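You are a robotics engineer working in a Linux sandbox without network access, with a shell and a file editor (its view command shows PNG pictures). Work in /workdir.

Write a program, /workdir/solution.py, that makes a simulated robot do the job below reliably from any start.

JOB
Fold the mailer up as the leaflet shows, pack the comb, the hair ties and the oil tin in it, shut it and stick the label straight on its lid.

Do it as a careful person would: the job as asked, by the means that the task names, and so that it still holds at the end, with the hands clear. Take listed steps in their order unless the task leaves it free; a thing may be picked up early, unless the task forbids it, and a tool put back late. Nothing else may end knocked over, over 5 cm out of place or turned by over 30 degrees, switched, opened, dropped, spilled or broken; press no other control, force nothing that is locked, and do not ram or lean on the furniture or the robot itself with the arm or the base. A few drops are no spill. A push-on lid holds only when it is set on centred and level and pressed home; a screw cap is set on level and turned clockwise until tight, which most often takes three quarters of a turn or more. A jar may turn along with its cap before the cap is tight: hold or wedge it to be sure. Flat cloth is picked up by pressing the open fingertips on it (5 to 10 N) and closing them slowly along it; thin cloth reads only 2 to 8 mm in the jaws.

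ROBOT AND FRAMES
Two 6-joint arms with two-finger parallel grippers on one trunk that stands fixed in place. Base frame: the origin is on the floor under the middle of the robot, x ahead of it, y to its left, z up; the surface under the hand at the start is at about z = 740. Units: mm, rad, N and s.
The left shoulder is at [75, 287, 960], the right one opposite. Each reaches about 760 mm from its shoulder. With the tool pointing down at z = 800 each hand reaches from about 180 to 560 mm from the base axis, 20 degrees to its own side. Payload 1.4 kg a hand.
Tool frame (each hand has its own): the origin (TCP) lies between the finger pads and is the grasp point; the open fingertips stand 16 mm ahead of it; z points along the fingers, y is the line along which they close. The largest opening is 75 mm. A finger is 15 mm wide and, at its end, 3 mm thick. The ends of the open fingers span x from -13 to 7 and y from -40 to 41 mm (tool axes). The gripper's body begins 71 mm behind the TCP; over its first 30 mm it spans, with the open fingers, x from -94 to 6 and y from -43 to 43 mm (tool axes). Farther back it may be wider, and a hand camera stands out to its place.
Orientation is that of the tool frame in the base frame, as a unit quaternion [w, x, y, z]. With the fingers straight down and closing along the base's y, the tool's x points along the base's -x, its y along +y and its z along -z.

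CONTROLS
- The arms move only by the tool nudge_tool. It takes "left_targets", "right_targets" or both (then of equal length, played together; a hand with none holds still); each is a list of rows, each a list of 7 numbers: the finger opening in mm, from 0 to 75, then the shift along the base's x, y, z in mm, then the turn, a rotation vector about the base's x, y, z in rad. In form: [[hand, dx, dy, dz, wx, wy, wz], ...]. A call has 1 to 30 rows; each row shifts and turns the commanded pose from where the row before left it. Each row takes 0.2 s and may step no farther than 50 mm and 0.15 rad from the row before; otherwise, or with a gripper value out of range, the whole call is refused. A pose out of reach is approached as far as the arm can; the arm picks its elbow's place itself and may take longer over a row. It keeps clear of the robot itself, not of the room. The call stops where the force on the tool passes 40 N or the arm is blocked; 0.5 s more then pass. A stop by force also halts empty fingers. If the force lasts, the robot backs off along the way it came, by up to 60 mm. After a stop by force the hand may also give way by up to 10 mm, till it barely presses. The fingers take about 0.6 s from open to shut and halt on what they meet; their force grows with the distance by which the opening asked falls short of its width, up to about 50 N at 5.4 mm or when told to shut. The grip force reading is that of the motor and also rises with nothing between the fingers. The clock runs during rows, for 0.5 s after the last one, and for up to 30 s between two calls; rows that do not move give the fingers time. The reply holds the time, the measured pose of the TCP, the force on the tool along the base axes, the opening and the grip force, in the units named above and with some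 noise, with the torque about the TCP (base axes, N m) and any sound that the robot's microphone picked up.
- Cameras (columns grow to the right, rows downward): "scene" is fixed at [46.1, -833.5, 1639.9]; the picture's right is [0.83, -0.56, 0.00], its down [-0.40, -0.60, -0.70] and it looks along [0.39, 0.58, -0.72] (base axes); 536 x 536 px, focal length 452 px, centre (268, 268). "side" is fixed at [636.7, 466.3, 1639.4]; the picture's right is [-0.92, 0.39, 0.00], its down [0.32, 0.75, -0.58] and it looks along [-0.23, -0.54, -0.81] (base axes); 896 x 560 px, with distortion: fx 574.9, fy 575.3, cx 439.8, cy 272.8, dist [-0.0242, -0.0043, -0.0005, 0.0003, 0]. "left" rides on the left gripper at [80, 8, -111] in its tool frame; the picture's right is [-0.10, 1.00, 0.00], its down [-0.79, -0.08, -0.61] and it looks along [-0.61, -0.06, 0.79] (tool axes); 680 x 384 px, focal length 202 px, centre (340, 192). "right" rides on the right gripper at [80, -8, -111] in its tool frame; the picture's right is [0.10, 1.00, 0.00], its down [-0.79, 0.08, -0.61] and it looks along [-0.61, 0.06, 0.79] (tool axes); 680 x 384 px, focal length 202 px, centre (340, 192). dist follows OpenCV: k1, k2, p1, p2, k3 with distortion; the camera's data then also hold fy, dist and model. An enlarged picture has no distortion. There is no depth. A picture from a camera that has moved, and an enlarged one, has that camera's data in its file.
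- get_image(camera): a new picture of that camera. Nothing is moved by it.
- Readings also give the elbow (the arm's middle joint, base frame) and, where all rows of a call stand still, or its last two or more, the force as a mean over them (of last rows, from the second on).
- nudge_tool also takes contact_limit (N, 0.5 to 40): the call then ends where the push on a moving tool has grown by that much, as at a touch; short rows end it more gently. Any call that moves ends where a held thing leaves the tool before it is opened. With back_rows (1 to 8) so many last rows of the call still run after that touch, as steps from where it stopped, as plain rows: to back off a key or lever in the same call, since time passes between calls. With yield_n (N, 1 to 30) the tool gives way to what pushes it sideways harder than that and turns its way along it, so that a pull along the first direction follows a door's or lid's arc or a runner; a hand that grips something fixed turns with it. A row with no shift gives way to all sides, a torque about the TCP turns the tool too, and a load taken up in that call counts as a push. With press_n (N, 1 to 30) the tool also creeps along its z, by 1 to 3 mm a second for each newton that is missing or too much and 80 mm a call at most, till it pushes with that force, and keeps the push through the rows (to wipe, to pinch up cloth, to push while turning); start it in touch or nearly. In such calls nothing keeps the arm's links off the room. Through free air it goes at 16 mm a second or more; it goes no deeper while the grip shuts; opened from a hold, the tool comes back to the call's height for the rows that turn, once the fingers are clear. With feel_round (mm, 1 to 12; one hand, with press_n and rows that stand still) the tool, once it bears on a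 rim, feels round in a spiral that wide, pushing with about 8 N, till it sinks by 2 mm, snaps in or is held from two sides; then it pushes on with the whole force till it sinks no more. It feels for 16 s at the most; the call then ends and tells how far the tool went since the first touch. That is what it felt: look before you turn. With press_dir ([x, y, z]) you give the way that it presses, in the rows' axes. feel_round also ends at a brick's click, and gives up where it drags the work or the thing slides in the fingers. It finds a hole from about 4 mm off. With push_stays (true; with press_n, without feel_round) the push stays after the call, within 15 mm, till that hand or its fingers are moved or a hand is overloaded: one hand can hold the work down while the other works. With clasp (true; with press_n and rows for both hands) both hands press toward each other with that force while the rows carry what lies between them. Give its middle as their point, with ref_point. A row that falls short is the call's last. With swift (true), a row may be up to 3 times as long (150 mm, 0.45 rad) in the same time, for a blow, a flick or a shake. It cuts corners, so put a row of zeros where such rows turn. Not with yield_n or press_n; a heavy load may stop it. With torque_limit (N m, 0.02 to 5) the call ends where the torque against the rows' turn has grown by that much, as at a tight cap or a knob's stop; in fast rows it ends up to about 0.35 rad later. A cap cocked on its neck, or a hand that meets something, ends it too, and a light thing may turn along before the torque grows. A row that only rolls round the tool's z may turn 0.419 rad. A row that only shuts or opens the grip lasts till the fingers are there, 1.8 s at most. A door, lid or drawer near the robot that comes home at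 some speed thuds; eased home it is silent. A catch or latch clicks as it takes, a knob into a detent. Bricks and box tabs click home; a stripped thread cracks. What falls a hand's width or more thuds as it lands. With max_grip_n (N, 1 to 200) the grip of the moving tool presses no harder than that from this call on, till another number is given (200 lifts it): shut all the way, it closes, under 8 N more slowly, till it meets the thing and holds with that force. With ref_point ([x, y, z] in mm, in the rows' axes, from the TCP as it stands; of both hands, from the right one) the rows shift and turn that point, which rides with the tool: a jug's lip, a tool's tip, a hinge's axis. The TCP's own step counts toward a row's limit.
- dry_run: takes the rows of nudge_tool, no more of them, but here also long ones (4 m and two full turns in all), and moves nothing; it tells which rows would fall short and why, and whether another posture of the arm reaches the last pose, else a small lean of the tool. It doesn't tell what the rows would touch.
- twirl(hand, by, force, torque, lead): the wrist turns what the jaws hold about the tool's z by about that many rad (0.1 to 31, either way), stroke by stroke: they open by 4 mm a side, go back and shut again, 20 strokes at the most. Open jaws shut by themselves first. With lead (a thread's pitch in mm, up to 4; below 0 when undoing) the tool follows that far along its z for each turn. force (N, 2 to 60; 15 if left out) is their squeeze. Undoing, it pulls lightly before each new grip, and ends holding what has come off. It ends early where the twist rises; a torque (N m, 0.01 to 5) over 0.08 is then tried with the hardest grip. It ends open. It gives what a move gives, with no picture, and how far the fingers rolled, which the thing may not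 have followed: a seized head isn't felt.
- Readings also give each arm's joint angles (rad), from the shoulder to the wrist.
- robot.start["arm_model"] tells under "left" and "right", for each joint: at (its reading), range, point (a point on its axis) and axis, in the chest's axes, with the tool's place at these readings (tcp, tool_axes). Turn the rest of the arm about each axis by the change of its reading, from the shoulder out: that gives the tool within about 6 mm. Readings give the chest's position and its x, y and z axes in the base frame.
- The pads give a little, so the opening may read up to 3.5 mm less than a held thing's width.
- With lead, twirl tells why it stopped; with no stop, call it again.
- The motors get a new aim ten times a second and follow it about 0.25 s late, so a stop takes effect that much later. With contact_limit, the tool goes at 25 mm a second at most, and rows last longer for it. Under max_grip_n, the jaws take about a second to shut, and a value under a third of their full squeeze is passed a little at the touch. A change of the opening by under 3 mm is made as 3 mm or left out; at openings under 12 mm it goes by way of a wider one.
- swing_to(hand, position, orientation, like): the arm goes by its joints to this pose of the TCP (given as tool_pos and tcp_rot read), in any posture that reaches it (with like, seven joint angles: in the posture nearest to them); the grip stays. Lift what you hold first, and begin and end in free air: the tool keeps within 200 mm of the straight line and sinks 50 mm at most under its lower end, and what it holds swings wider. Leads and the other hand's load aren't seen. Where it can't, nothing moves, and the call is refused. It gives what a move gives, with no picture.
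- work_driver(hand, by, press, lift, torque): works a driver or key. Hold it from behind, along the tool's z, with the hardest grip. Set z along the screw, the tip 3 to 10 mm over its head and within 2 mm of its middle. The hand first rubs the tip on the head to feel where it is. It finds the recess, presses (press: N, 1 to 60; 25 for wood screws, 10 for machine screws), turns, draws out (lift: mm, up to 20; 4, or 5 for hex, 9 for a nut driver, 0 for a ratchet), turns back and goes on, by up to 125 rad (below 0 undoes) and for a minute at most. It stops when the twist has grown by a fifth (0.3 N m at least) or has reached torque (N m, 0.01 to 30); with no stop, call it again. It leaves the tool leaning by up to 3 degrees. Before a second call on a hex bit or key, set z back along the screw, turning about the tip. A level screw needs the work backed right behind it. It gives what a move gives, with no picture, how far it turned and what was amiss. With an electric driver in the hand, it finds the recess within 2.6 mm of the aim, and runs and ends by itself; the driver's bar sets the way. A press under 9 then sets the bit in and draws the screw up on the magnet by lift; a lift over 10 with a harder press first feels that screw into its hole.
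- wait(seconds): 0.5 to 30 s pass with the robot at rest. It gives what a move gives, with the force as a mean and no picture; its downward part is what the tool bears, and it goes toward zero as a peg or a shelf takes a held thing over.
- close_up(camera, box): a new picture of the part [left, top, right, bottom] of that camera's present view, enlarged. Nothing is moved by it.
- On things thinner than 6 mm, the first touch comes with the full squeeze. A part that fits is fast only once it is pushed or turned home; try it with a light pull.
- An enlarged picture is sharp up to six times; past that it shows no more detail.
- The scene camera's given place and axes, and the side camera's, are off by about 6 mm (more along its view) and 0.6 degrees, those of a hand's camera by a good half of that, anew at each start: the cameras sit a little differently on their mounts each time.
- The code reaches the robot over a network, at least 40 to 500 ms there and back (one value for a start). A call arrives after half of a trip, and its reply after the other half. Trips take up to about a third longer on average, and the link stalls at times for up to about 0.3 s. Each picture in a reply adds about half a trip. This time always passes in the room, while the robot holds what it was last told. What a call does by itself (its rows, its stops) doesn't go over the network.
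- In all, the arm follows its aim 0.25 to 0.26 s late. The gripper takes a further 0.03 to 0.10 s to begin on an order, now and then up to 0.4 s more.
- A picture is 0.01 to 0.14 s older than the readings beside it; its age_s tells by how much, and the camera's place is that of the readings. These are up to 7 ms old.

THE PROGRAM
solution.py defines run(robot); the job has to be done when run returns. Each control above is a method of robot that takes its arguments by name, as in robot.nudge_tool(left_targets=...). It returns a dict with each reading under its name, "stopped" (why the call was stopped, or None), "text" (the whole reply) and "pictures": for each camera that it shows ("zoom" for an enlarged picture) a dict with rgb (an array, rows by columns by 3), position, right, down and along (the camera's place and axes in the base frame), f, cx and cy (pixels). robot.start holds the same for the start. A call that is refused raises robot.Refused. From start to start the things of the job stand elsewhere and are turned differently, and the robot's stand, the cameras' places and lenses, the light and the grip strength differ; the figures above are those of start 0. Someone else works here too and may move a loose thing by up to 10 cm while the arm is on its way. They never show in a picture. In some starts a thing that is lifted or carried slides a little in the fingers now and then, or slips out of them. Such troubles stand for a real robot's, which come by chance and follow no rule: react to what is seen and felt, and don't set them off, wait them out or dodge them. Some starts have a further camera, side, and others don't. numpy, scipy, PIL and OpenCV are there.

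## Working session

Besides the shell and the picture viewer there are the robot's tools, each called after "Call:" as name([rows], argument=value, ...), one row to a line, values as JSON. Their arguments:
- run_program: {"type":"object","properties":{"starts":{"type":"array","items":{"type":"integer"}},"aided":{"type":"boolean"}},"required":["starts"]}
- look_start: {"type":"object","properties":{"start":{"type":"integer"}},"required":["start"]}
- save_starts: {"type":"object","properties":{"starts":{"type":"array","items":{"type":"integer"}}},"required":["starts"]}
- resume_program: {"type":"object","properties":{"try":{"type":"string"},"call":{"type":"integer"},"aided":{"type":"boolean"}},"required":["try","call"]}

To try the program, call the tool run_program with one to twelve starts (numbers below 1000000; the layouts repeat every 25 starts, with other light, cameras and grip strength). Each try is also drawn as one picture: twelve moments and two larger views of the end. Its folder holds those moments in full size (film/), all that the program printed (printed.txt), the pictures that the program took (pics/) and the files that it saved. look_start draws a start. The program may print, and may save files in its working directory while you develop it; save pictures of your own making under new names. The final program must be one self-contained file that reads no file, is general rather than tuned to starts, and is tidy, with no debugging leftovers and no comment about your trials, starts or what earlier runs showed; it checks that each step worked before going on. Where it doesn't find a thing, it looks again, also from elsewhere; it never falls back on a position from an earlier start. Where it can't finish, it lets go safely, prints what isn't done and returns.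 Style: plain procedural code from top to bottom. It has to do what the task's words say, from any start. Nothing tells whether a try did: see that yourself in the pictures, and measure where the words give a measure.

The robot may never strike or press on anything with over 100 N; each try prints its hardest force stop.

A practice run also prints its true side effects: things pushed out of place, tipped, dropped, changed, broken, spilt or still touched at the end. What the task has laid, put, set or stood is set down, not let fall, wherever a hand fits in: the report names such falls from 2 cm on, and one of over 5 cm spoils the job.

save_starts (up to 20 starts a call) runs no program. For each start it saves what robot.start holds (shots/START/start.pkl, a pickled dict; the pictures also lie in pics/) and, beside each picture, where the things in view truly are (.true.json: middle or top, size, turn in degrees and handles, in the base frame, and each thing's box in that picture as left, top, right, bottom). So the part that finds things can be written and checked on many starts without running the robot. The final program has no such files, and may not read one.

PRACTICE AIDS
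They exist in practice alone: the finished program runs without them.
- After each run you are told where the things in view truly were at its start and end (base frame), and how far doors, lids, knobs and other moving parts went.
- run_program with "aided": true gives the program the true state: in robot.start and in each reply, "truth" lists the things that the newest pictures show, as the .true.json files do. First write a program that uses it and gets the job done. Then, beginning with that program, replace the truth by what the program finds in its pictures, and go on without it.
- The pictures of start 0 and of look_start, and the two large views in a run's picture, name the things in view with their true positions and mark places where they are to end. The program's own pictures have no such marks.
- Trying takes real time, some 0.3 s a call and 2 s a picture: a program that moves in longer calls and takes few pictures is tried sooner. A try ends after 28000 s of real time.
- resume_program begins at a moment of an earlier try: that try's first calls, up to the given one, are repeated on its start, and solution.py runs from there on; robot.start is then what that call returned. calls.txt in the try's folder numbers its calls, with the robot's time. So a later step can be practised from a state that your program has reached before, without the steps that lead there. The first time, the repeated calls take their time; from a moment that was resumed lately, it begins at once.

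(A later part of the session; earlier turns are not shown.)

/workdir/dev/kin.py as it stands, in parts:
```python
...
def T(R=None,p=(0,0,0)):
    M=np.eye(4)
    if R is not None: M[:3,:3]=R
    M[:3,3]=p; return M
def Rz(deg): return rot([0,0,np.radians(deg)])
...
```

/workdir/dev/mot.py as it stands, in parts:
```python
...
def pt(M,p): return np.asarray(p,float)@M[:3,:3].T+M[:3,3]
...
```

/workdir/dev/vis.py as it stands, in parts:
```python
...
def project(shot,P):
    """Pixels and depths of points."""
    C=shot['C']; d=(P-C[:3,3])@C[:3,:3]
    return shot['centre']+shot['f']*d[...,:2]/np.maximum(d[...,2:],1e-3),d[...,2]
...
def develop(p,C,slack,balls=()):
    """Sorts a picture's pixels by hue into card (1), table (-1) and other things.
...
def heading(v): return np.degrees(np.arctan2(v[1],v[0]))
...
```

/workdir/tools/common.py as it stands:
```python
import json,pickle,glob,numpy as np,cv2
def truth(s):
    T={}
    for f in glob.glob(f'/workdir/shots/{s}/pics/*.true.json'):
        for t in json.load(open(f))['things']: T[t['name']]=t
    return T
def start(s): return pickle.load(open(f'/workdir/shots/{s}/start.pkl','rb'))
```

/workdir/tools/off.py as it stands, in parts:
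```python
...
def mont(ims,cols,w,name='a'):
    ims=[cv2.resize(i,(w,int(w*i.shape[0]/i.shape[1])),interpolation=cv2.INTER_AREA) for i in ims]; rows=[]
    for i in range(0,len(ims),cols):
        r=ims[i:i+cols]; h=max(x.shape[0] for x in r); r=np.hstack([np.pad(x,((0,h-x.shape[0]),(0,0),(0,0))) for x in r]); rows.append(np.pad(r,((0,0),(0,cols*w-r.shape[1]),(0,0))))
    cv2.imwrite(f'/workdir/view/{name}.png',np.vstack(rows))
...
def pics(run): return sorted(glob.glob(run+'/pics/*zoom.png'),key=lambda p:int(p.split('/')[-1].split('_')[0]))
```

View /workdir/view/a.png

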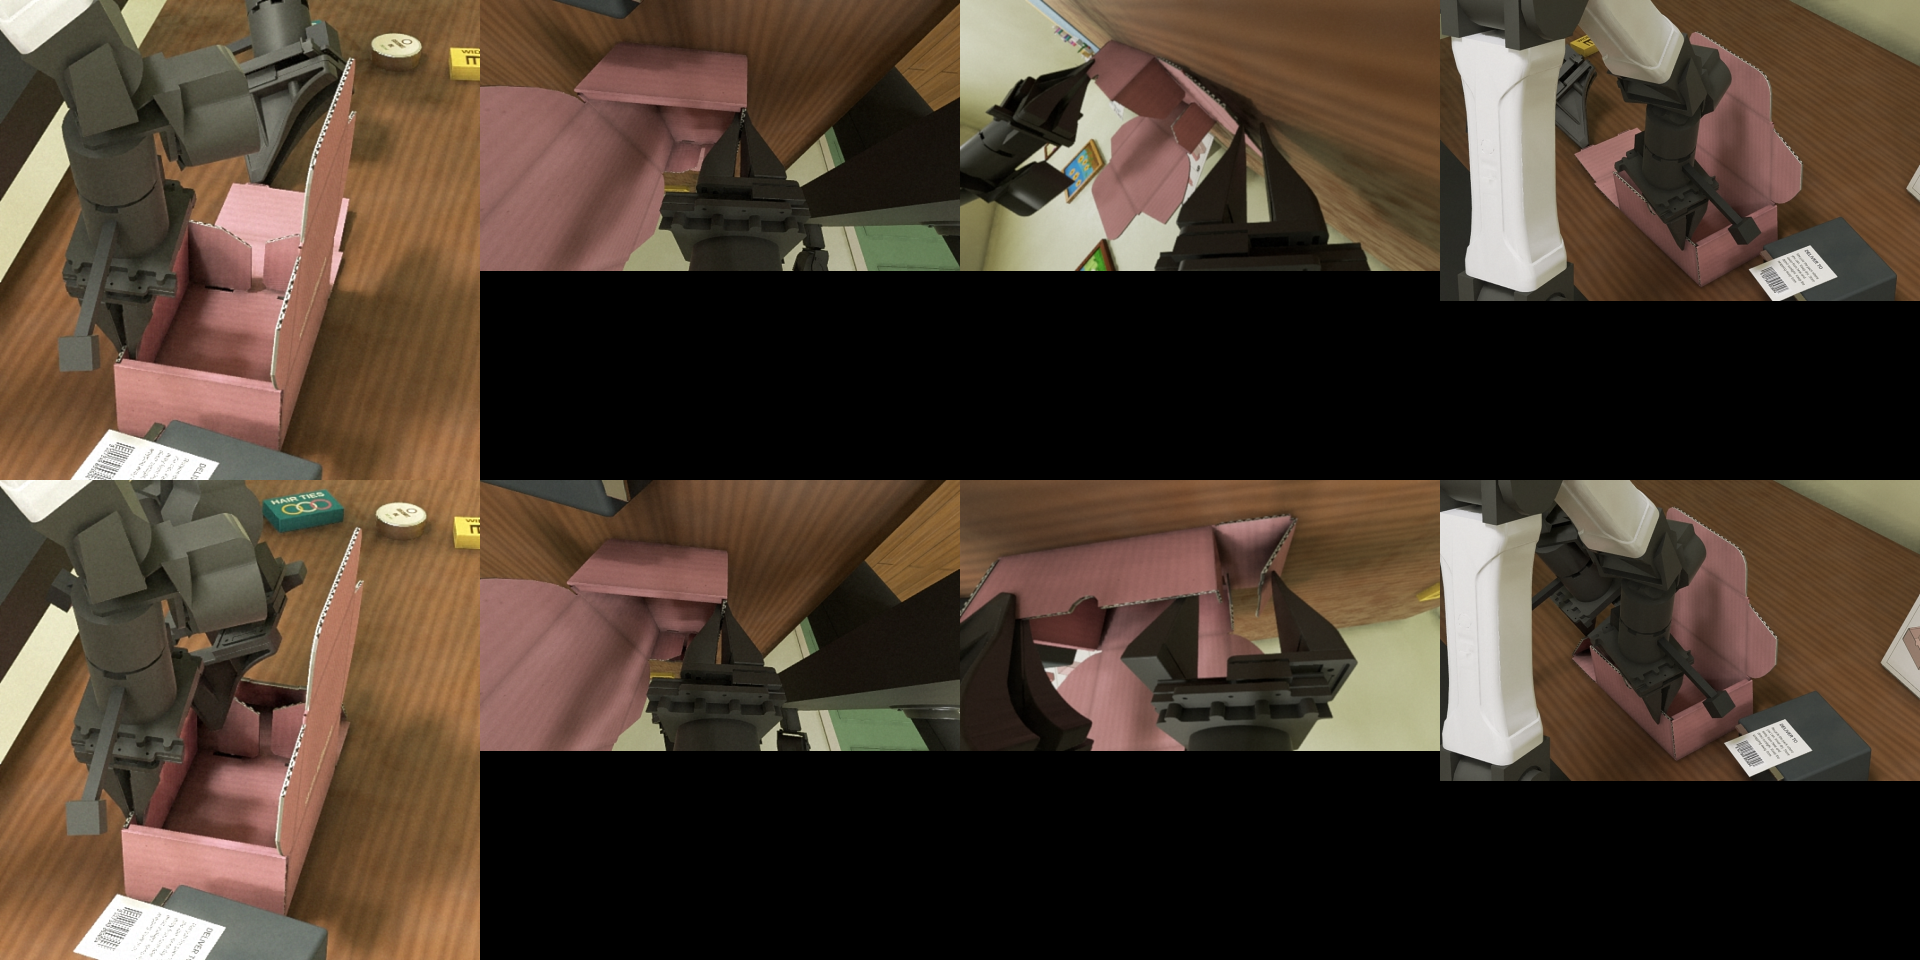

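```bash
cd /workdir && for s in 300 301 302 303 304 305 307 308 309 313 322 323; do echo -n "$s: "; grep -A1 -E ' down [lr] ' runs/088_start$s/out.txt | grep -E 'LOOK.*outer' | sed -E 's/.*(s0\.[0-9]+).*mv (\[[^]]*\]).*(outer.*)/\1 \2 \3/' | cut -c1-90 | tr '\n' '|'; echo; done; for s in 300 301 302 305 307 309 313; do grep -E ' tipped ' runs/088_start$s/out.txt | tail -2| cut -c1-110; done; cat dev/j4.py; python3 tools/log.py 088_start323 'MARK the label'
```

```text
300: s0.86 [-2  0  0] outer+ 11(0)/11 top+ 5(2)/6 inner+ 7(3)/5|s0.88 [ 2 -1  0] outer- 11(0)/11 top- 5(3)/6 inner- 6(3)/6|
301: s0.87 [-2  1  0] outer+ 11(0)/11 top+ 6(2)/6 inner+ 6(2)/6|s0.81 [-1 -1  0] outer- 12(0)/11 top- 0(3)/6 inner- -0(3)/6|
302: s0.81 [-11   3   1] outer+ 8(0)/9 top+ 6(3)/5 inner+ 5(3)/5|s0.86 [1 0 0] outer- 10(0)/11 top- 6(3)/6 inner- 7(3)/6|
303: s0.82 [-4 -2  0] outer+ 11(0)/11 top+ 6(3)/6 inner+ 6(3)/5|s0.87 [ 3 -1  0] outer- 11(0)/11 top- 5(3)/6 inner- 6(3)/6|
304: s0.85 [-5  0  0] outer+ 10(0)/10 top+ 6(3)/6 inner+ 7(3)/6|s0.83 [0 0 0] outer- 11(0)/11 top- 4(3)/6 inner- 7(3)/6|
305: s0.86 [-7  2  0] outer+ 10(0)/11 top+ 6(3)/6 inner+ 6(3)/5|s0.88 [ 4 -2  0] outer- 10(0)/10 top- 5(3)/6 inner- 6(3)/5|
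307: s0.70 [-4 -2  0] outer+ 11(0)/11 top+ 5(3)/6 inner+ 6(3)/5|s0.74 [-1  0  0] outer- 11(0)/12 top- 5(3)/6 inner- 7(3)/6|
308: s0.83 [-5  0 -1] outer+ 11(0)/11 top+ 5(3)/6 inner+ 7(3)/6|s0.79 [1 1 0] outer- 11(0)/11 top- 5(3)/6 inner- 7(3)/6|
309: s0.77 [-8 -1  0] outer+ 11(0)/11 top+ 5(3)/6 inner+ 5(3)/5|s0.89 [14  0 -2] outer- 3(0)/4 top- 3(3)/3 inner- 3(3)/2|
313: s0.87 [-3  0 -1] outer+ 11(0)/11 top+ 6(3)/7 inner+ 7(3)/6|s0.87 [ 2 -2  0] outer- 11(0)/11 top- 4(3)/6 inner- 6(3)/5|
322: s0.84 [-7  0  0] outer+ 10(0)/10 top+ 5(3)/6 inner+ 5(3)/5|s0.85 [ 3 -3  0] outer- 10(0)/11 top- 5(3)/6 inner- 7(3)/5|
323: s0.83 [-3 -1  0] outer+ 11(0)/11 top+ 6(2)/6 inner+ 6(2)/5|s0.87 [1 0 0] outer- 11(0)/11 top- 6(3)/6 inner- 7(3)/6|
436/724 tipped l [-64 -59  50] e [-1  1  2] F [1 2 2] w 2.7 o [ 1  0 -1] B [-1  3  0] bw=88 fw=87 lbe=-13 lfe=
528/904 tipped r [ 68 -61  46] e [ 3 -2 -1] F [-1  2 -1] w 2.7 o [-1  0 -1] B [ 2 -1  0] bw=88 fw=88 rbe=90 rf
423/610 tipped l [-64 -60  51] e [-1  2  4] F [2 1 4] w 2.6 o [ 1 -1 -1] B [-1  4 -1] bw=86 fw=88 lbe=-9 lfe=-
513/769 tipped r [ 65 -61  47] e [ 2 -3  0] F [-1  3 -2] w 2.6 o [-1  1  0] B [1 0 0] bw=88 fw=88 rbe=90 rfe=9
385/647 tipped l [-70 -56  49] e [-4  6  1] F [1 2 0] w 2.7 o [0 0 1] B [-7  3  1] bw=88 fw=87 lbe=-15 lfe=-16
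481/833 tipped r [ 65 -59  46] e [ 2 -3 -1] F [-1  2 -1] w 2.7 o [-3  3 -2] B [3 0 0] bw=88 fw=89 rbe=90 rfe=9
415/742 tipped l [-65 -58  47] e [-1  3  0] F [1 3 2] w 2.3 o [-1  0 -2] B [-3  3  0] bw=88 fw=87 lbe=-13 lfe=
550/1009 tipped r [ 68 -61  46] e [ 2 -2 -2] F [ 0  2 -3] w 2.3 o [ 0  0 -3] B [ 5 -1 -1] bw=88 fw=88 rbe=90 r
387/653 tipped l [-65 -62  48] e [ 0 -1  0] F [2 1 3] w 2.6 o [ 1  2 -1] B [-3  0  0] bw=87 fw=88 lbe=-13 lfe=
477/828 tipped r [ 65 -59  46] e [ 3 -1 -2] F [-1  2  0] w 2.6 o [ 0 -1 -3] B [1 1 0] bw=88 fw=88 rbe=90 rfe=9
495/791 tipped l [-69 -60  48] e [-3  0  1] F [1 3 0] w 2.5 o [ 1 -2 -1] B [-6  2  0] bw=88 fw=87 lbe=-14 lfe=
585/966 tipped r [ 66 -60  47] e [ 2 -2  0] F [-1  2 -1] w 2.5 o [-2 -1 -1] B [3 1 0] bw=88 fw=89 rbe=90 rfe=9
407/838 tipped l [-63 -61  50] e [1 1 3] F [ 2 -1  4] w 2.5 o [-1 -2 -2] B [0 1 0] bw=87 fw=88 lbe=-12 lfe=-15
500/1054 tipped r [ 66 -60  46] e [ 1 -3 -2] F [-1  3 -2] w 2.5 o [ 1  0 -1] B [ 4 -2  0] bw=88 fw=89 rbe=90 r
def far_edge(shot,F):
    """How plainly a picture shows the far edge of a label in the frame F, and by how many degrees that edge is turned."""
    level=T(Rz(heading(F[:3,0])),pt(F,(0,40,0)))
    turn,shift,x=np.meshgrid(np.arange(-16,16.1,.25),np.arange(-14,14,.25),np.linspace(-22,22,23),indexing='ij')
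    def paleness(out):
        points=pt(level,np.stack([x,shift+x*np.tan(np.radians(turn))+out,0*x],-1).reshape(len(x),-1,3))
        rgb=sample(shot['rgb'],project(shot,points)[0]).reshape(*x.shape,3)
        return np.clip(rgb[...,1]/(rgb[...,0]+1),.6,1.05)
    step=(paleness(-.6)-paleness(.6)).mean(-1)
    return step.max(),np.average(turn[...,0],weights=np.maximum(step-0.85*step.max(),1e-12))
def see_label(F):
    """How the label lies within the plane of the frame F, where it is expected; or None."""
    middle=station(500,0,0); flat=middle@T(None,(0,0,SIZES['label'][2]))@np.linalg.inv(F); shots=snaps(F[:3,3],70)
    seen=[patch for shot in shots for patch in blobs(dict(shot,C=flat@shot['C']),'label') if offset(middle,patch[1])[0]<30]
    misfit,G=min(seen,key=lambda patch:patch[0],default=(99,None)); saw_label(F,seen)
    shift=G[:3,3]-middle[:3,3] if misfit<16 else np.zeros(3)
    edges={shot['name']:far_edge(shot,F@T(None,(shift[0],0,0))) for shot in shots}; say('EDGES',{n:np.round(e,2).tolist() for n,e in edges.items()})
    plain,turn=edges['left'] if edges.get('left',(0,))[0]>0.14 else max(edges.values())
    if plain>0.14: return T(Rz(turn),shift)
    if misfit<16: return T(Rz(heading(G[:3,0])%180-90),shift)
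def at_label(L,az,tilt,back=0,up=0,w=0):
    """The pinch on the label's free end in the feeder, from this azimuth."""
    return hand(L,A(-19*toward(az)[0],-24,75+up)-toward(az)*back,lean(az,tilt),toward(az-90 if az<100 else az+90),w)
def with_label(F,az,w=0,back=0):
    """The same pinch, with the label flat between the jaws in the frame F."""
    return hand(F,A(-19*toward(az)[0],-24,0)-toward(az)*back,toward(az),toward(az-90 if az<100 else az+90),w)
def label_place(B): return B@T(None,(20,-3,66))
def over_lid(B,up,bow=34):
    """The label's frame when it slopes down to its place on the lid, its far edge so high over that."""
    return label_place(B)@T(None,(0,40,up))@T(Rx(-bow))@T(None,(0,-64,0))@T(Rx(bow-34))@T(None,(0,24,0))
def peel():
    """Takes the label off the feeder with the right hand. Gives the azimuth of the pinch."""
    for _ in range(4):
        withdraw('right'); find_feeder(S['label']); L=S['label']
        ways=[(az,tilt) for tilt in (57,48,64,40) for az in (50,70,90,130,110)]
        side=next((side for side in ways if reachable('right',at_label(L,*side),at_label(L,*side,30),at_label(L,*side,0,90))),None)
        insist(side,'the label is out of reach'); say('peel',side)
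        swing(2,right=at_label(L,*side,30,5,34)); move(8,2,right=at_label(L,*side,w=34)); trim('right'); grip('right',0,200,3); rep('pinch label','right')
        move(5,1,right=at_label(L,*side,3,20)); move(8,1,right=at_label(L,*side,0,90))
        left=spot(snaps(pt(L,(0,0,75)),90),'label',L)
        if left is None or offset(L,left)[0]>20: return side[0]
    raise RuntimeError('the label will not come off the feeder')
def lay_label(az):
    """Lines the label up over the lid, sets its far edge down, has the left hand press that, and lets it fall flat."""
    ARM['right']['load']=[(0,0,45,35)]; swing(right=with_label(over_lid(S['B'],60),az)); ARM['right']['load']=[]
    B=look(); L=label_place(B); slip=T(Rz(-3.5),(3,0,0))
    def held(up,bow=34,w=0,back=0): return with_label(over_lid(B,up,bow)@np.linalg.inv(slip),az,w,back)
    def tip(z,force=0): return hand(L,(0,32,z),lean(-15,20),toward(150),push=(0,0,-force))
    swing(3,left=hand(L,(-30,45,130),lean(-5,22),toward(160),75)); seen=False
    for _ in range(4):
        move(8,2,right=[held(35),held(12)]); trim('right'); off=see_label(over_lid(B,12))
        if off is None: continue
        seen=True; slip=slip@off
        if np.all(A(offset(np.eye(4),off))<(2.5,1.2)): break
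    insist(seen,'the label is not in the hand')
    move(3,2,right=[held(0,bow) for bow in (34,28,24)]); label_truth('laid')
    swing(left=tip(50)); move(8,1,left=tip(8)); move(2,2,left=[tip(2),tip(1,3)]); label_truth('pressed')
    grip('right',12,200,2); move(4,2,right=held(0,24,12,30)); label_truth('out'); move(10,1,right=held(50,24,12,70)); lift_off('left'); withdraw(*HANDS)
def stick_label():
    """Sticks the label on the lid and presses it down all along."""
    def dab(y,z,force=0): return hand(label_place(S['B']),(0,y,z),lean(90,15),toward(-90),32,push=(0,0,-force))
    lay_label(peel()); look(); swing(2,right=dab(35,40)); look()
    for y in range(35,-36,-10): move(5,1,right=[dab(y,8),dab(y,1),dab(y,0,8)]); move(5,0,right=dab(y,8))
    lift_off('right'); withdraw('right'); peer('left',label_place(S['B'])[:3,3],0); off=see_label(label_place(look())); label_truth('end')
    insist(off is not None and offset(np.eye(4),off)[1]<6,'the label is not seen to lie straight on the lid')
== 088_start323
793/1271 MARK the label cpu 45 19:23:25
797/1271 FOUND label [619.4 -254.6] -55 mis 0.6 err [-2 0 1] pic 367
797/1271 peel (50, 57)
800/1281 pinch label r [310 44 80] e [1 2 5] F [-2 -4 3] w 0.0 o [-2 -3 0] B [0 0 -1] bw=91 lid=91 rlw=94
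819/1300 SEELABEL [[9.6, 0.6, -0.7, 1.2], [9.7, 0.6, -0.7, 1.5]]
819/1300 LABEL seen [19 2 -4] 39 [813.0, 866.0] bw=91 fw=89 llw=95 lid=91 rlw=94 tf=88
819/1300 EDGES {'scene': [0.16, -7.93], 'right': [0.06, 0.7], 'left': [0.26, -3.64], 'side': [0.3, -3.61]}
828/1307 SEELABEL [[12.3, -0.6, 1.2, 5.2], [12.5, -0.6, 1.1, 5.2]]
828/1307 LABEL seen [17 3 -2] 40 [811.0, 867.0] bw=91 fw=89 llw=95 lid=91 rlw=94 tf=88
828/1307 EDGES {'scene': [0.16, -8.63], 'right': [0.05, -3.39], 'left': [0.26, -1.22], 'side': [0.31, -1.63]}
834/1312 SEELABEL [[11.9, -0.0, -0.3, 6.1], [12.2, -0.0, -0.4, 6.1]]
834/1312 LABEL seen [19 1 -1] 40 [811.0, 868.0] bw=91 fw=89 llw=95 lid=91 rlw=94 tf=88
834/1312 EDGES {'scene': [0.16, -8.24], 'right': [0.06, -3.61], 'left': [0.25, 0.1], 'side': [0.31, -0.73]}
835/1315 LABEL laid [22 0 -2] 27 [807.0, 847.0] bw=91 fw=89 llw=95 lid=91 rlw=94 tf=88
838/1321 LABEL pressed [21 0 6] 37 [807.0, 845.0] bw=91 fw=89 lid=91 rlw=94 tf=88
840/1325 LABEL out [20 -5 5] 2 [806.0, 808.0] bw=91 fw=89 lid=91 rlw=94 tf=88
882/1378 SEELABEL [[2.0, 1.2, -3.0, 6.6], [2.0, 1.2, -3.0, 6.6]]
882/1378 LABEL seen [20 -5 5] 2 [804.0, 808.0] bw=91 fw=89 llw=95 lid=91 tf=88
882/1378 EDGES {'scene': [0.2, 4.43], 'right': [0.14, 4.44], 'left': [0.24, 4.36], 'side': [0.3, 4.24]}
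882/1378 LABEL end [20 -5 5] 2 [804.0, 808.0] bw=91 fw=89 llw=95 lid=91 tf=88
883/1383 MARK end cpu 50 19:26:35
```

```bash
cd /workdir && for s in 300 301 302 303 304 305 307 308 313 322 323; do echo -n "$s: "; grep -E ' LABEL ' runs/088_start$s/out.txt | tail -6 | grep -v end| sed -E 's/^[0-9/]+ LABEL //; s/ (bw|fw|llw|lid|rlw|tf|l[a-z]+|r[a-z]+)=.*//' | head -4| tr '\n' '|'; grep 'SEELABEL' runs/088_start$s/out.txt | tail -2 | head -1 | cut -c18-50;  done; grep -E 'peel \(' runs/088_start3*/out.txt | cut -c10-60 | tr '\n' ' '
```

```text
300: seen [17  3  0] 39 [815.0, 865.0]|laid [19  4  0] 23 [807.0, 841.0]|pressed [19  3  0] 35 [807.0, 839.0]|out [18 -1 -1] 2 [806.0, 808.0]| [[3.8, -0.7, 0.1, 2.8], [4.0, -0
301: seen [19  4  0] 39 [814.0, 864.0]|laid [23  3 -1] 24 [807.0, 841.0]|pressed [22  1 -1] 27 [807.0, 837.0]|out [22 -3 -1] 1 [804.0, 808.0]| [[3.3, 0.7, 0.0, 3.4], [3.4, 0.5
302: seen [21  2  0] 39 [812.0, 862.0]|laid [23  2 -1] 24 [807.0, 842.0]|pressed [23  1  0] 37 [807.0, 840.0]|out [23 -4 -1] 4 [806.0, 810.0]| [[3.1, 0.4, 0.2, 3.0], [3.6, 0.4
303: seen [17  7  1] 38 [815.0, 864.0]|laid [21  3  0] 26 [807.0, 843.0]|pressed [20  2  0] 37 [807.0, 842.0]|out [20 -4 -1] 2 [806.0, 808.0]| [[3.9, -0.3, 1.7, 2.6], [4.4, -0
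304: seen [17  4  2] 40 [812.0, 867.0]|laid [17  4  1] 26 [807.0, 846.0]|pressed [16  3 -2] 37 [807.0, 841.0]|out [16 -3 -2] 3 [806.0, 808.0]| [[5.0, -1.4, 0.1, 1.5], [5.2, -1
305: seen [19  2 -1] 40 [811.0, 865.0]|laid [22  2  3] 25 [807.0, 843.0]|pressed [22  2  3] 35 [807.0, 842.0]|out [22 -4  2] 2 [806.0, 808.0]| [[9.0, -1.6, -0.9, 5.7], [9.4, -
307: seen [16  4  0] 39 [813.0, 864.0]|laid [19  5  0] 18 [807.0, 836.0]|pressed [19  4  1] 30 [806.0, 835.0]|out [19  0  1] 3 [806.0, 809.0]| [[4.2, -1.6, 0.4, 1.6], [4.5, -1
308: seen [16  5  0] 38 [818.0, 866.0]|laid [21  1 -1] 23 [807.0, 840.0]|pressed [21  0 -1] 31 [807.0, 838.0]|out [21 -3 -1] 1 [806.0, 808.0]| [[4.1, 0.5, -0.5, 1.8], [4.4, 0.
313: seen [17  3  0] 39 [814.0, 864.0]|laid [18  4  0] 24 [807.0, 842.0]|pressed [18  2  1] 33 [807.0, 841.0]|out [19 -3  1] 2 [806.0, 808.0]| [[3.0, -1.0, -0.3, 3.1], [3.0, -
322: seen [19  4  1] 39 [816.0, 865.0]|laid [21  5  0] 25 [807.0, 843.0]|pressed [22  5  0] 41 [806.0, 839.0]|out [22 -1  0] 4 [806.0, 810.0]| [[3.7, -1.6, -0.4, -2.2], [4.1, 
323: seen [19  1 -1] 40 [811.0, 868.0]|laid [22  0 -2] 27 [807.0, 847.0]|pressed [21  0  6] 37 [807.0, 845.0]|out [20 -5  5] 2 [806.0, 808.0]| [[11.9, -0.0, -0.3, 6.1], [12.2,
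start300/out.txt:801/1414 peel (50, 57) start301/out.txt:787/1230 peel (50, 57) start302/out.txt:766/1368 peel (50, 57) start303/out.txt:812/1502 peel (50, 57) start304/out.txt:832/1317 peel (50, 57) start305/out.txt:824/1552 peel (50, 57) start307/out.txt:750/1334 peel (50, 57) start308/out.txt:769/1235 peel (50, 57) start313/out.txt:822/1730 peel (70, 57) start322/out.txt:751/1328 peel (50, 57) start323/out.txt:797/1271 peel (50, 57) 
```

```bash
cd /workdir && cat dev/goods.py dev/vis.py dev/kin.py; ls runs/088_start323/pics | tail -4; cat runs/088_start323/pics/$(ls runs/088_start323/pics | grep json | tail -1)
```

```text
SIZES={'comb':(125,40,16),'hair ties':(75,48,16),'oil tin':(52,52,18),'label':(80,60,75)}
def colour_masks(shot,name):
    """The pixels that have this thing's colour, by looser and stricter measures."""
    red,green,blue=cv2.split(shot['rgb']); table=shot['kind']<0
    if name=='comb': return [(2*green-red-blue>level*(green+30))&(red>0.9*green) for level in (0.14,0.21,0.28)]
    if name=='hair ties': return [green-red>level*(green+30) for level in (0.08,0.2)]
    pale=(blue>0.62*red)&(green>0.89*red); dull=np.median(blue[table]) if table.any() else 80
    return [pale&(blue>min(level*dull,top)) for level,top in ((1.4,150),(1.8,185),(2.3,215),(2.9,240))]
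def blobs(shot,name):
    """Patches of this thing's colour: how badly each fits its size, and its frame on the table."""
    length,breadth,height=SIZES[name]; boxy=name in ('comb','hair ties'); z=TABLE+(height/2 if boxy else height); found=[]
    outlines=[]
    for mask in colour_masks(shot,name):
        mask=cv2.morphologyEx(mask.astype('u1'),cv2.MORPH_CLOSE,disc(1))
        cv2.fillPoly(mask,cv2.findContours(mask,cv2.RETR_EXTERNAL,cv2.CHAIN_APPROX_SIMPLE)[0],1)
        mask=cv2.morphologyEx(mask,cv2.MORPH_OPEN,disc(0 if boxy else 1+2.5*shot['f']/max(shot['C'][2,3]-z,100)))
        outlines+=cv2.findContours(mask,cv2.RETR_EXTERNAL,cv2.CHAIN_APPROX_NONE)[0]
    for outline in outlines:
        if len(outline)<25: continue
        uv=cv2.convexHull(outline)[:,0]+0.5; hull=on_level(shot,uv,z)[:,:2].astype('f4')
        (x,y),(a,b),yaw=cv2.minAreaRect(hull); F=station(x,y,yaw if a>b else yaw+90); eye=pt(np.linalg.inv(F),shot['C'][:3,3])
        if not (150<x<950 and abs(y)<750) or (uv<2).any() or (uv>shot['size']-2).any(): continue
        sides=np.abs(eye[:2])/eye[2]*height*boxy; area=(length*breadth+length*sides[1]+breadth*sides[0])*(np.pi/4 if name=='oil tin' else 1)
        misfit=abs(max(a,b)-length-sides[0])+abs(min(a,b)-breadth-sides[1])+25*abs(cv2.contourArea(hull)/area-1)
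        found.append((misfit+0.7*np.linalg.norm(eye)/shot['f'],F))
    return found
def spot(shots,name,near=None):
    """The frame of one of the goods or of the label, or None. The label's y points into the feeder."""
    best=14,None
    for shot in shots:
        for misfit,F in blobs(shot,name):
            if name=='label':
                F=F@T(Rz(-90 if F[0,0]>0 else 90)); patches=[[(x,y*s,75) for x in (-20,0,20) for y in (55,70,85)] for s in (0.2,1)]
                label,feeder=np.median(sample(shot['rgb'],project(shot,pt(F,patches))[0])[...,0],1); misfit+=99*(feeder>0.6*label)
            elif name=='oil tin':
                ring=pt(F,[toward(a)*45+(0,0,9) for a in range(0,360,20)]); misfit+=10*(sample(shot['kind'],project(shot,ring)[0][None])==0).mean()
            if misfit<best[0] and (near is None or offset(near,F)[0]<140): best=misfit,F
    S['misfit']=best[0] #dbg
    return best[1]
def cam_T(p): return T(A([p['right'],p['down'],p['along']]).T,p['position'])
def project(shot,P):
    """Pixels and depths of points."""
    C=shot['C']; d=(P-C[:3,3])@C[:3,:3]
    return shot['centre']+shot['f']*d[...,:2]/np.maximum(d[...,2:],1e-3),d[...,2]
def rays(shot,uv):
    d=(uv-shot['centre'])/shot['f']
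    return np.concatenate([d,np.ones_like(d[...,:1])],-1)@shot['C'][:3,:3].T
def on_level(shot,uv,z):
    """Where the rays of these pixels meet the level z."""
    d=rays(shot,uv); o=shot['C'][:3,3]
    return o+d*(z-o[2])/np.minimum(d[...,2:],-1e-3)
def sample(image,uv):
    uv=(uv-0.5).astype('f4')
    return cv2.remap(image,uv[...,0],uv[...,1],cv2.INTER_LINEAR)
def disc(radius): return cv2.getStructuringElement(cv2.MORPH_ELLIPSE,(2*int(radius)+1,)*2)
def develop(p,C,slack,balls=()):
    """Sorts a picture's pixels by hue into card (1), table (-1) and other things.
    Slack is how far the camera may be off, and the balls stand for the arms."""
    rgb=cv2.GaussianBlur(p['rgb'].astype('f4'),(0,0),0.6); red,green,blue=cv2.split(rgb); warm,yellow=red-green,green-blue
    wood=(warm>0.14*red+2)&(yellow>0.65*warm)&(yellow<1.6*warm)&(red<235)
    ratio=float(np.median(yellow[wood]/warm[wood])) if wood.sum()>3000 else 1.
    burnt=np.clip((red-232)/16,0,1); burnt*=cv2.GaussianBlur(burnt,(0,0),4)>0.33
    warm=np.maximum(warm,0.23*green*burnt)
    pink=0.66*ratio*warm-yellow; tint=np.minimum(pink,warm-0.07*red)/(red+30)
    wood=(pink<0)&(warm>0.08*red)&(yellow<2.2*ratio*warm)
    shot=dict(lens(p,C),rgb=rgb,slack=slack,pink=pink,tint=tint)
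    hidden=cv2.morphologyEx(((tint<0)&~wood).astype('u1'),cv2.MORPH_OPEN,disc(2+2.3*p['f']/max(C[2,3]-TABLE,120)))
    arms=covered(shot,balls)
    return dict(shot,arms=arms,clear=1-(cv2.dilate(hidden,disc(3))|arms).astype('f4'),kind=((tint>0)-(wood&(hidden==0)).astype('f4'))*(1-arms))
def lens(p,C): return dict(f=p['f'],centre=A(p['cx'],p['cy']),size=A(p['rgb'].shape[1::-1]),C=C)
def covered(shot,balls):
    """The part of the picture that these balls hide."""
    mask=np.zeros(shot['size'][::-1].astype(int),'u1')
    for *middle,radius in balls:
        uv,depth=project(shot,A(middle))
        if depth>radius+15: cv2.circle(mask,tuple(uv.astype(int)),int(shot['f']*radius/depth),1,-1)
    return mask
def first_hit(frames,eye,P):
    """How far along the rays from the eye to these points, as a share, the nearest card lies."""
    o=np.einsum('ki,kij->kj',eye-frames[:,:3,3],frames[:,:3,:3])[:,None]; d=(P-eye)@frames[:,:3,:3]
    t=(1.5-o[...,2])/(d[...,2]+1e-9)
    hit=(panel_at(o[...,:2]+t[...,None]*d[...,:2])==np.arange(len(frames))[:,None])&(t>0)
    return np.where(hit,t,np.inf).min(0)
def contour(shot,frames,only=slice(None)):
    """Where the picture should show the card's colour end: points, their panels, pixels and outward directions."""
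    eye=shot['C'][:3,3]; panel,cut=RIM_PANEL[only],RIM_CUT[only]; M=frames[panel]
    P=np.einsum('nij,nj->ni',M[:,:3,:2],RIM[only])+M[:,:3,3]+1.5*M[:,:3,2]; out=np.einsum('nij,nj->ni',M[:,:3,:2],RIM_OUT[only])
    far=np.linalg.norm(P-eye,axis=1); view=(P-eye)/far[:,None]; facing=(view*M[:,:3,2]).sum(1)
    face=-np.sign(facing)[:,None]*M[:,:3,2]; along=np.cross(face,out); across=np.cross(along,view)
    across*=(np.sign((across*out).sum(1))/np.linalg.norm(across,axis=1))[:,None]
    P=P+1.5*np.where(cut[:,None],face,across); pixel=far/shot['f']; aside=across*(2*pixel+1.5)[:,None]
    band=cut&(-3*(face*across).sum(1)>1.5*pixel)&(first_hit(frames,eye,P-3*face+out)>1-1/far)
    inside,beyond=np.isfinite(first_hit(frames,eye,P-aside)),np.isfinite(first_hit(frames,eye,P+aside-3*face*band[:,None]))
    shown=first_hit(frames,eye,P+out*band[:,None])>1-3/far
    near,back=shown&inside&(band|~beyond),shown&band&beyond
    P=np.vstack([P[near],(P-3*face)[back]]); across=np.vstack([across[near],-across[back]]); along=np.vstack([along[near],along[back]])
    uv,depth=project(shot,P); normal=(project(shot,P+along)[0]-uv)[:,::-1]*(1,-1)
    normal*=(np.sign(((project(shot,P+across)[0]-uv)*normal).sum(1))/(np.linalg.norm(normal,axis=1)+1e-9))[:,None]
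    use=(depth>30)&(uv>4).all(1)&(uv<shot['size']-4).all(1)
    return P[use],np.r_[panel[near],panel[back]][use],uv[use],normal[use]
def edge_match(shot,uv,normal,width):
    """How well the card's colour ends within so many pixels of these places, from -1 to 1."""
    inner,outer=uv-normal*width,uv+normal*width; kind=shot['kind']
    return np.minimum(sample(kind,inner),-sample(kind,outer)*0.7+0.3*sample(shot['clear'],outer))
def find_edges(shot,uv,normal,reach):
    """How far out along the normals the card's colour ends, and whether it does so within reach."""
    s=np.arange(-reach-4,reach+4.1,0.5); line=uv[:,None]+normal[:,None]*s[:,None]; side=normal[:,None,::-1]*(1,-1)
    tint,pink=(sum(sample(shot[k],line+side*j) for j in (-1.5,0,1.5))/3 for k in ('tint','pink'))
    inner=np.minimum(tint[:,:-16],tint[:,3:-13]); drop=1-np.minimum(tint[:,10:-6],tint[:,12:-4])/np.maximum(inner,1e-3)
    slope=tint[:,:-2]-tint[:,2:]; steepest=(slope[:,7:-7]>=slope[:,6:-8])&(slope[:,7:-7]>slope[:,8:-6])
    drop=np.where((inner>0.006)&(drop>0.62)&steepest&(sample(shot['clear'],line[:,8:-8])>0.5),np.minimum(drop,1.2),0)
    k=(drop/(1+(s[8:-8]/reach)**2)).argmax(1); i=np.arange(len(k))[:,None]; j=k[:,None]+np.arange(3,13)
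    fall=np.maximum(pink[i,j]-pink[i,j+1],0)**2; sharp=fall.sum(1)>(0.014*sample(shot['rgb'],uv[None])[0,:,0])**2
    return (fall*(s[j]+0.25)).sum(1)/(fall.sum(1)+1e-9),(drop.max(1)>0)&sharp
def nudged(B,x,y,yaw): return T(Rz(yaw)@B[:3,:3],B[:3,3]+(x,y,0))
def search_place(shots,B,bends,reach,turn):
    """The best place for the mailer on a grid so many mm and degrees round B."""
    step=max(4,reach/9); frames=panel_frames(B,bends); seen=[contour(shot,frames) for shot in shots]; best=-np.inf,B
    xy=np.mgrid[-reach:reach+1:step,-reach:reach+1:step].reshape(2,-1).T; shift=np.c_[xy,0*xy[:,0]]
    for yaw in np.linspace(-turn,turn,2*int(turn*2/step)+3):
        score=-4*(np.linalg.norm(xy,axis=1)/reach)**2-4*(yaw/turn)**2
        for shot,(P,_,_,normal) in zip(shots,seen):
            if len(P)<4: continue
            uv,depth=project(shot,((P[::2]-B[:3,3])@Rz(yaw).T+B[:3,3])+shift[:,None])
            score=score+edge_match(shot,uv,normal[::2],(0.8*step*shot['f']/np.maximum(depth,30))[...,None]).sum(1)
        if score.max()>best[0]: best=score.max(),nudged(B,*xy[score.argmax()],yaw)
    return best[1]
def agreement(shots,B,bends,name):
    """Edge points of this panel and those beyond it that the pictures bear out, less those that they gainsay."""
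    frames=panel_frames(B,bends); moved=A([hangs_on(n,name) for n in NAMES])[RIM_PANEL]>0; score=0
    for shot in shots:
        _,_,uv,normal=contour(shot,frames,moved)
        if not len(uv): continue
        off,found=find_edges(shot,uv,normal,5)
        score+=(found/(1+(off/4)**2)).sum()-0.35*(~found*sample(shot['clear'],uv[None])[0]).sum()
    return score
def search_bend(shots,B,bends,name,spread):
    step={'back':1.2,'lid':1.8}.get(name,4); turns=np.arange(-int(2.5*spread/step),int(2.5*spread/step)+1)*step; now=bends.get(name,0)
    return now+max(turns,key=lambda turn:agreement(shots,B,{**bends,name:now+turn},name)-3*(turn/spread)**2)
def refine(shots,B,bends,spread,prior,reaches=(8,5,3,3)):
    """Fits the mailer's place, its bends and the cameras to the edges. Prior holds what was expected of place and bends."""
    names=list(spread); count=3+len(names); moved=A([[hangs_on(n,m) for m in names] for n in NAMES]).reshape(len(NAMES),-1)
    sigma=np.r_[spread_of(prior),list(spread.values()),np.ravel([[*np.repeat(shot['slack'],3),0.4] for shot in shots])]
    x=np.zeros(len(sigma)); x[3:count]=[bends.get(n,0)-prior['bends'].get(n,0) for n in names]; shots=[dict(shot) for shot in shots]; bends=dict(bends)
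    x[:3]=*(B[:2,3]-prior['B'][:2,3]),heading(prior['B'][:3,:3].T@B[:3,0]); degree=np.pi/180
    for reach in reaches:
        frames=panel_frames(B,bends); rows=[np.zeros((0,len(x)))]; offs=[[]]; panels=[[]]; shown=0
        creases=[(pt(frames[NAMES.index(n)],(*PANELS[n][1],1.5)),frames[NAMES.index(n)][:3,:2]@(A(PANELS[n][2])[::-1]*(1,-1))) for n in names]
        for i,shot in enumerate(shots):
            P,panel,uv,normal=contour(shot,frames)
            if not len(P): continue
            off,found=find_edges(shot,uv,normal,reach); shown+=(found|(sample(shot['clear'],uv[None])[0]>0.5)).sum()
            P,panel,uv,normal,off=P[found],panel[found],uv[found],normal[found],off[found]; C=shot['C']
            g=np.c_[normal*shot['f'],-(normal*(uv-shot['centre'])).sum(1)]@C[:3,:3].T/project(shot,P)[1][:,None]
            D=np.zeros((len(P),len(x))); D[:,:2]=g[:,:2]; D[:,2]=np.cross(P-B[:3,3],g)[:,2]*degree
            for k,(o,axis) in enumerate(creases): D[:,3+k]=np.cross(P-o,g)@axis*degree*moved[panel,k]
            D[:,count+7*i:count+7*i+7]=np.c_[-g,np.cross(g,P-C[:3,3])*degree,np.ones(len(P))]
            rows.append(D); offs.append(off-x[count+7*i+6]); panels.append(panel)
        D,off=np.vstack(rows),np.concatenate(offs); dx=np.zeros(len(x))
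        for width in (reach,reach/2,reach/4,reach/4):
            weight=0.5/(1+((off-D@dx)/width)**2)**2; H=(D.T*weight)@D+np.diag(sigma**-2)
            dx=np.linalg.solve(H,D.T@(weight*off)-x/sigma**2)
        x+=dx; B=nudged(B,*dx[:3]); bends.update({n:bends.get(n,0)+d for n,d in zip(names,dx[3:])})
        for shot,d in zip(shots,dx[count:].reshape(-1,7)): shot['C']=T(rot(d[3:6]*degree)@shot['C'][:3,:3],shot['C'][:3,3]+d[:3])
    good=np.abs(off-D@dx)<1.3; cover=np.linalg.inv(H); doubt=np.sqrt(np.diag(cover))
    return dict(B=B,bends=bends,shots=shots,cover=cover,doubt=dict(zip(names,doubt[3:])),blur=np.hypot(np.hypot(*doubt[:2]),1.7*doubt[2]),count=good.sum(),share=good.sum()/max(shown,1),panels=np.concatenate(panels)[good])
def spread_of(prior): return prior['reach'],prior['reach'],prior['reach']/2
def heading(v): return np.degrees(np.arctan2(v[1],v[0]))
def top_view(shots,key,z,step=4):
    """What the pictures show on the level z, summed on a grid over the table; and the grid's points."""
    grid=np.dstack(np.meshgrid(np.arange(-100,1100,step),np.arange(-700,800,step),z)); total=0
    for shot in shots:
        uv,depth=project(shot,grid); total=total+sample(shot[key],uv)*(depth>30)
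    return total.astype('f4'),grid
def search_blank(shots):
    """Where the flat blank lies, anywhere on the table."""
    view,grid=top_view(shots,'kind',TABLE+3); view=np.clip(view,-1,1); best=-np.inf,None
    patch=np.dstack(np.mgrid[-280:281:4,-280:281:4][::-1])
    for yaw in range(0,360,4):
        inside=(panel_at(patch@Rz(yaw)[:2,:2]+(0,70))>=0).astype('u1')
        _,score,_,(col,row)=cv2.minMaxLoc(cv2.matchTemplate(view,2*inside.astype('f4')-cv2.dilate(inside,disc(6)),cv2.TM_CCORR))
        if score>best[0]: best=score,T(Rz(yaw),(*grid[row+70,col+70,:2],TABLE))@T(None,(0,-70,0))
    return best[1]
def locate(shots,prior,spread):
    """Finds the mailer near where it is expected. Spread tells by how many degrees the named panels may be off."""
    B=search_place(shots,prior['B'],prior['bends'],max(2*prior['reach'],12),max(prior['reach']*0.6,4)); bends=dict(prior['bends'])
    spread={**{n:3. if abs(bends.get(n,0))>2 else 1. for n in NAMES[1:]},**spread}
    for name in NAMES[1:]:
        if spread[name]>3 or name=='back' and bends.get(name,0)>20: bends[name]=search_bend(shots,B,bends,name,spread[name])
    return refine(shots,B,bends,spread,prior)
import math
import re
import cv2
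import numpy as np
from scipy.optimize import least_squares
from scipy.spatial.distance import cdist
from scipy.spatial.transform import Rotation as Rot
A=lambda *v: np.array(v[0] if len(v)==1 else v,float)
def rot(v): return cv2.Rodrigues(np.asarray(v,float).reshape(3,1))[0]
def rvec(R): return Rot.from_matrix(R).as_rotvec()
def qmat(q): return Rot.from_quat([q[1],q[2],q[3],q[0]]).as_matrix()
def unit(v): v=np.asarray(v,float); return v/np.linalg.norm(v)
def T(R=None,p=(0,0,0)):
    M=np.eye(4)
    if R is not None: M[:3,:3]=R
    M[:3,3]=p; return M
def Rz(deg): return rot([0,0,np.radians(deg)])
def Ry(deg): return rot([0,np.radians(deg),0])
def Rx(deg): return rot([np.radians(deg),0,0])
DOWN=np.diag([-1.,1,-1])
J=[0,1,3,4,5,6]
def make_arm(start,h):
    m=start['arm_model'][h]; C=A(start['chest position'])
    U,_,V=np.linalg.svd(A(m['tool_axes']).T)
    arm=dict(at=A(m['at'])[J],lo=A(m['range'])[J,0],hi=A(m['range'])[J,1],pt=A(m['point'])[J]+C,ax=A([unit(m['axis'][j]) for j in J]),tool=T(U@V,A(m['tcp'])+C))
    return dict(arm,twist=twists(arm))
def fk(arm,q,full=False):
    """The tool's pose at these joint angles (or at a stack of them); with full, also the joints' places and axes."""
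    M=np.eye(4); P=[];X=[]
    for i,(p,x) in enumerate(zip(arm['pt'],arm['ax'])):
        P.append(M[...,:3,:3]@p+M[...,:3,3]); X.append(M[...,:3,:3]@x)
        W=arm['twist'][i]; t=(q[...,i]-arm['at'][i])[...,None,None]
        M=M@(np.eye(4)+np.sin(t)*W+(1-np.cos(t))*(W@W))
    M=M@arm['tool']
    return (M,A(np.broadcast_arrays(*P)),A(np.broadcast_arrays(*X))) if full else M
def twists(arm):
    W=np.zeros((6,4,4))
    for i,(p,x) in enumerate(zip(arm['pt'],arm['ax'])): W[i,:3,:3]=np.cross(np.eye(3),x); W[i,:3,3]=np.cross(p,x)
    return W
def jac(arm,q):
    M,P,X=fk(arm,q,True)
    return M,np.vstack([np.cross(X,M[:3,3]-P).T,X.T])
def ik(arm,G,q,offset=0,margin=0.03,n=40):
    q=A(q).copy(); W=A(1,1,1,200,200,200)
    for _ in range(n):
        M,Jm=jac(arm,q); e=np.r_[G[:3,3]-M[:3,3],rvec(G[:3,:3]@M[:3,:3].T)]*W
        if np.linalg.norm(e)<0.2: break
        Jw=Jm*W[:,None]; d=np.linalg.solve(Jw.T@Jw+25*np.eye(6),Jw.T@e)
        q=np.clip(q+d*min(1,0.4/np.abs(d).max()),arm['lo']+offset+margin,arm['hi']+offset-margin)
    return q,np.linalg.norm(e)
def pose(r,h): return T(qmat(r[h+'_tcp_rot']),r[h+'_tool_pos'])
940_zoom.json
940_zoom.png
941_zoom.json
941_zoom.png
{"position": [913.5, -581.8, 1580.3], "right": [0.867, 0.4983, 0.0], "down": [0.3977, -0.6919, -0.6026], "along": [-0.3003, 0.5225, -0.798], "f": 6137.1, "cx": 1485.5, "cy": 939.9, "age_s": 0.094}
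```

```bash
cd /workdir && cat > tools/lab.py <<'E'
exec(open('/workdir/tools/off.py').read())
import json,re
def label_looks(run):
    run='/workdir/runs/'+run; f=open(run+'/labels.pkl','rb'); P=pics(run); out=[]
    lines=open(run+'/out.txt').read().split('\n')
    seen=[l for l in lines if 'LABEL seen' in l]; edges=[eval(l.split('EDGES ')[1]) for l in lines if 'EDGES' in l]
    for k in range(len(edges)):
        L=pickle.load(f); names=list(edges[k]); shots=[]
        for i,n in enumerate(names):
            fn=P[L['npic']-len(names)+i]; j=json.load(open(fn[:-4]+'.json'))
            shots.append(dict(develop(dict(rgb=cv2.imread(fn)[...,::-1],f=j['f'],cx=j['cx'],cy=j['cy']),L['C'][n],(1,1),L['balls']),name=n))
        out.append((L['F'],shots,seen[k].split('LABEL seen')[1].split(' bw')[0].split(' fw')[0].split(' l')[0],edges[k]))
    return out
E
cat > /tmp/v.py <<'E'
exec(open('/workdir/tools/lab.py').read())
ims=[]
for run in ('088_start323','088_start305','088_start300'):
    F,shots,t,e=label_looks(run)[-2]
    for s in shots:
        im=np.ascontiguousarray(s['rgb'][...,::-1].astype('u1'))
        uv=project(s,pt(F,[(-30,-40,0),(30,-40,0),(30,40,0),(-30,40,0)]))[0]
        cv2.polylines(im,[uv.astype('i4')],True,(0,255,0),1); ims.append(im)
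        print(run,s['name'],pt(np.linalg.inv(T(Rz(heading(F[:3,0])),pt(F,(0,40,0)))),s['C'][:3,3]).round())
mont(ims,4,450)
E
python3 /tmp/v.py
```

```text
088_start323 scene [ 586. -497.  666.]
088_start323 right [ -14. -178.  129.]
088_start323 left [-142.   42.  211.]
088_start323 side [739.  79. 766.]
088_start305 scene [737.  35. 922.]
088_start305 right [ -18. -178.  130.]
088_start305 left [-143.   44.  205.]
088_start305 side [-637.  -84.  924.]
088_start300 scene [ 459. -810.  765.]
088_start300 right [ -27. -172.  128.]
088_start300 left [-139.   40.  205.]
088_start300 side [1131. -942. 1262.]
```

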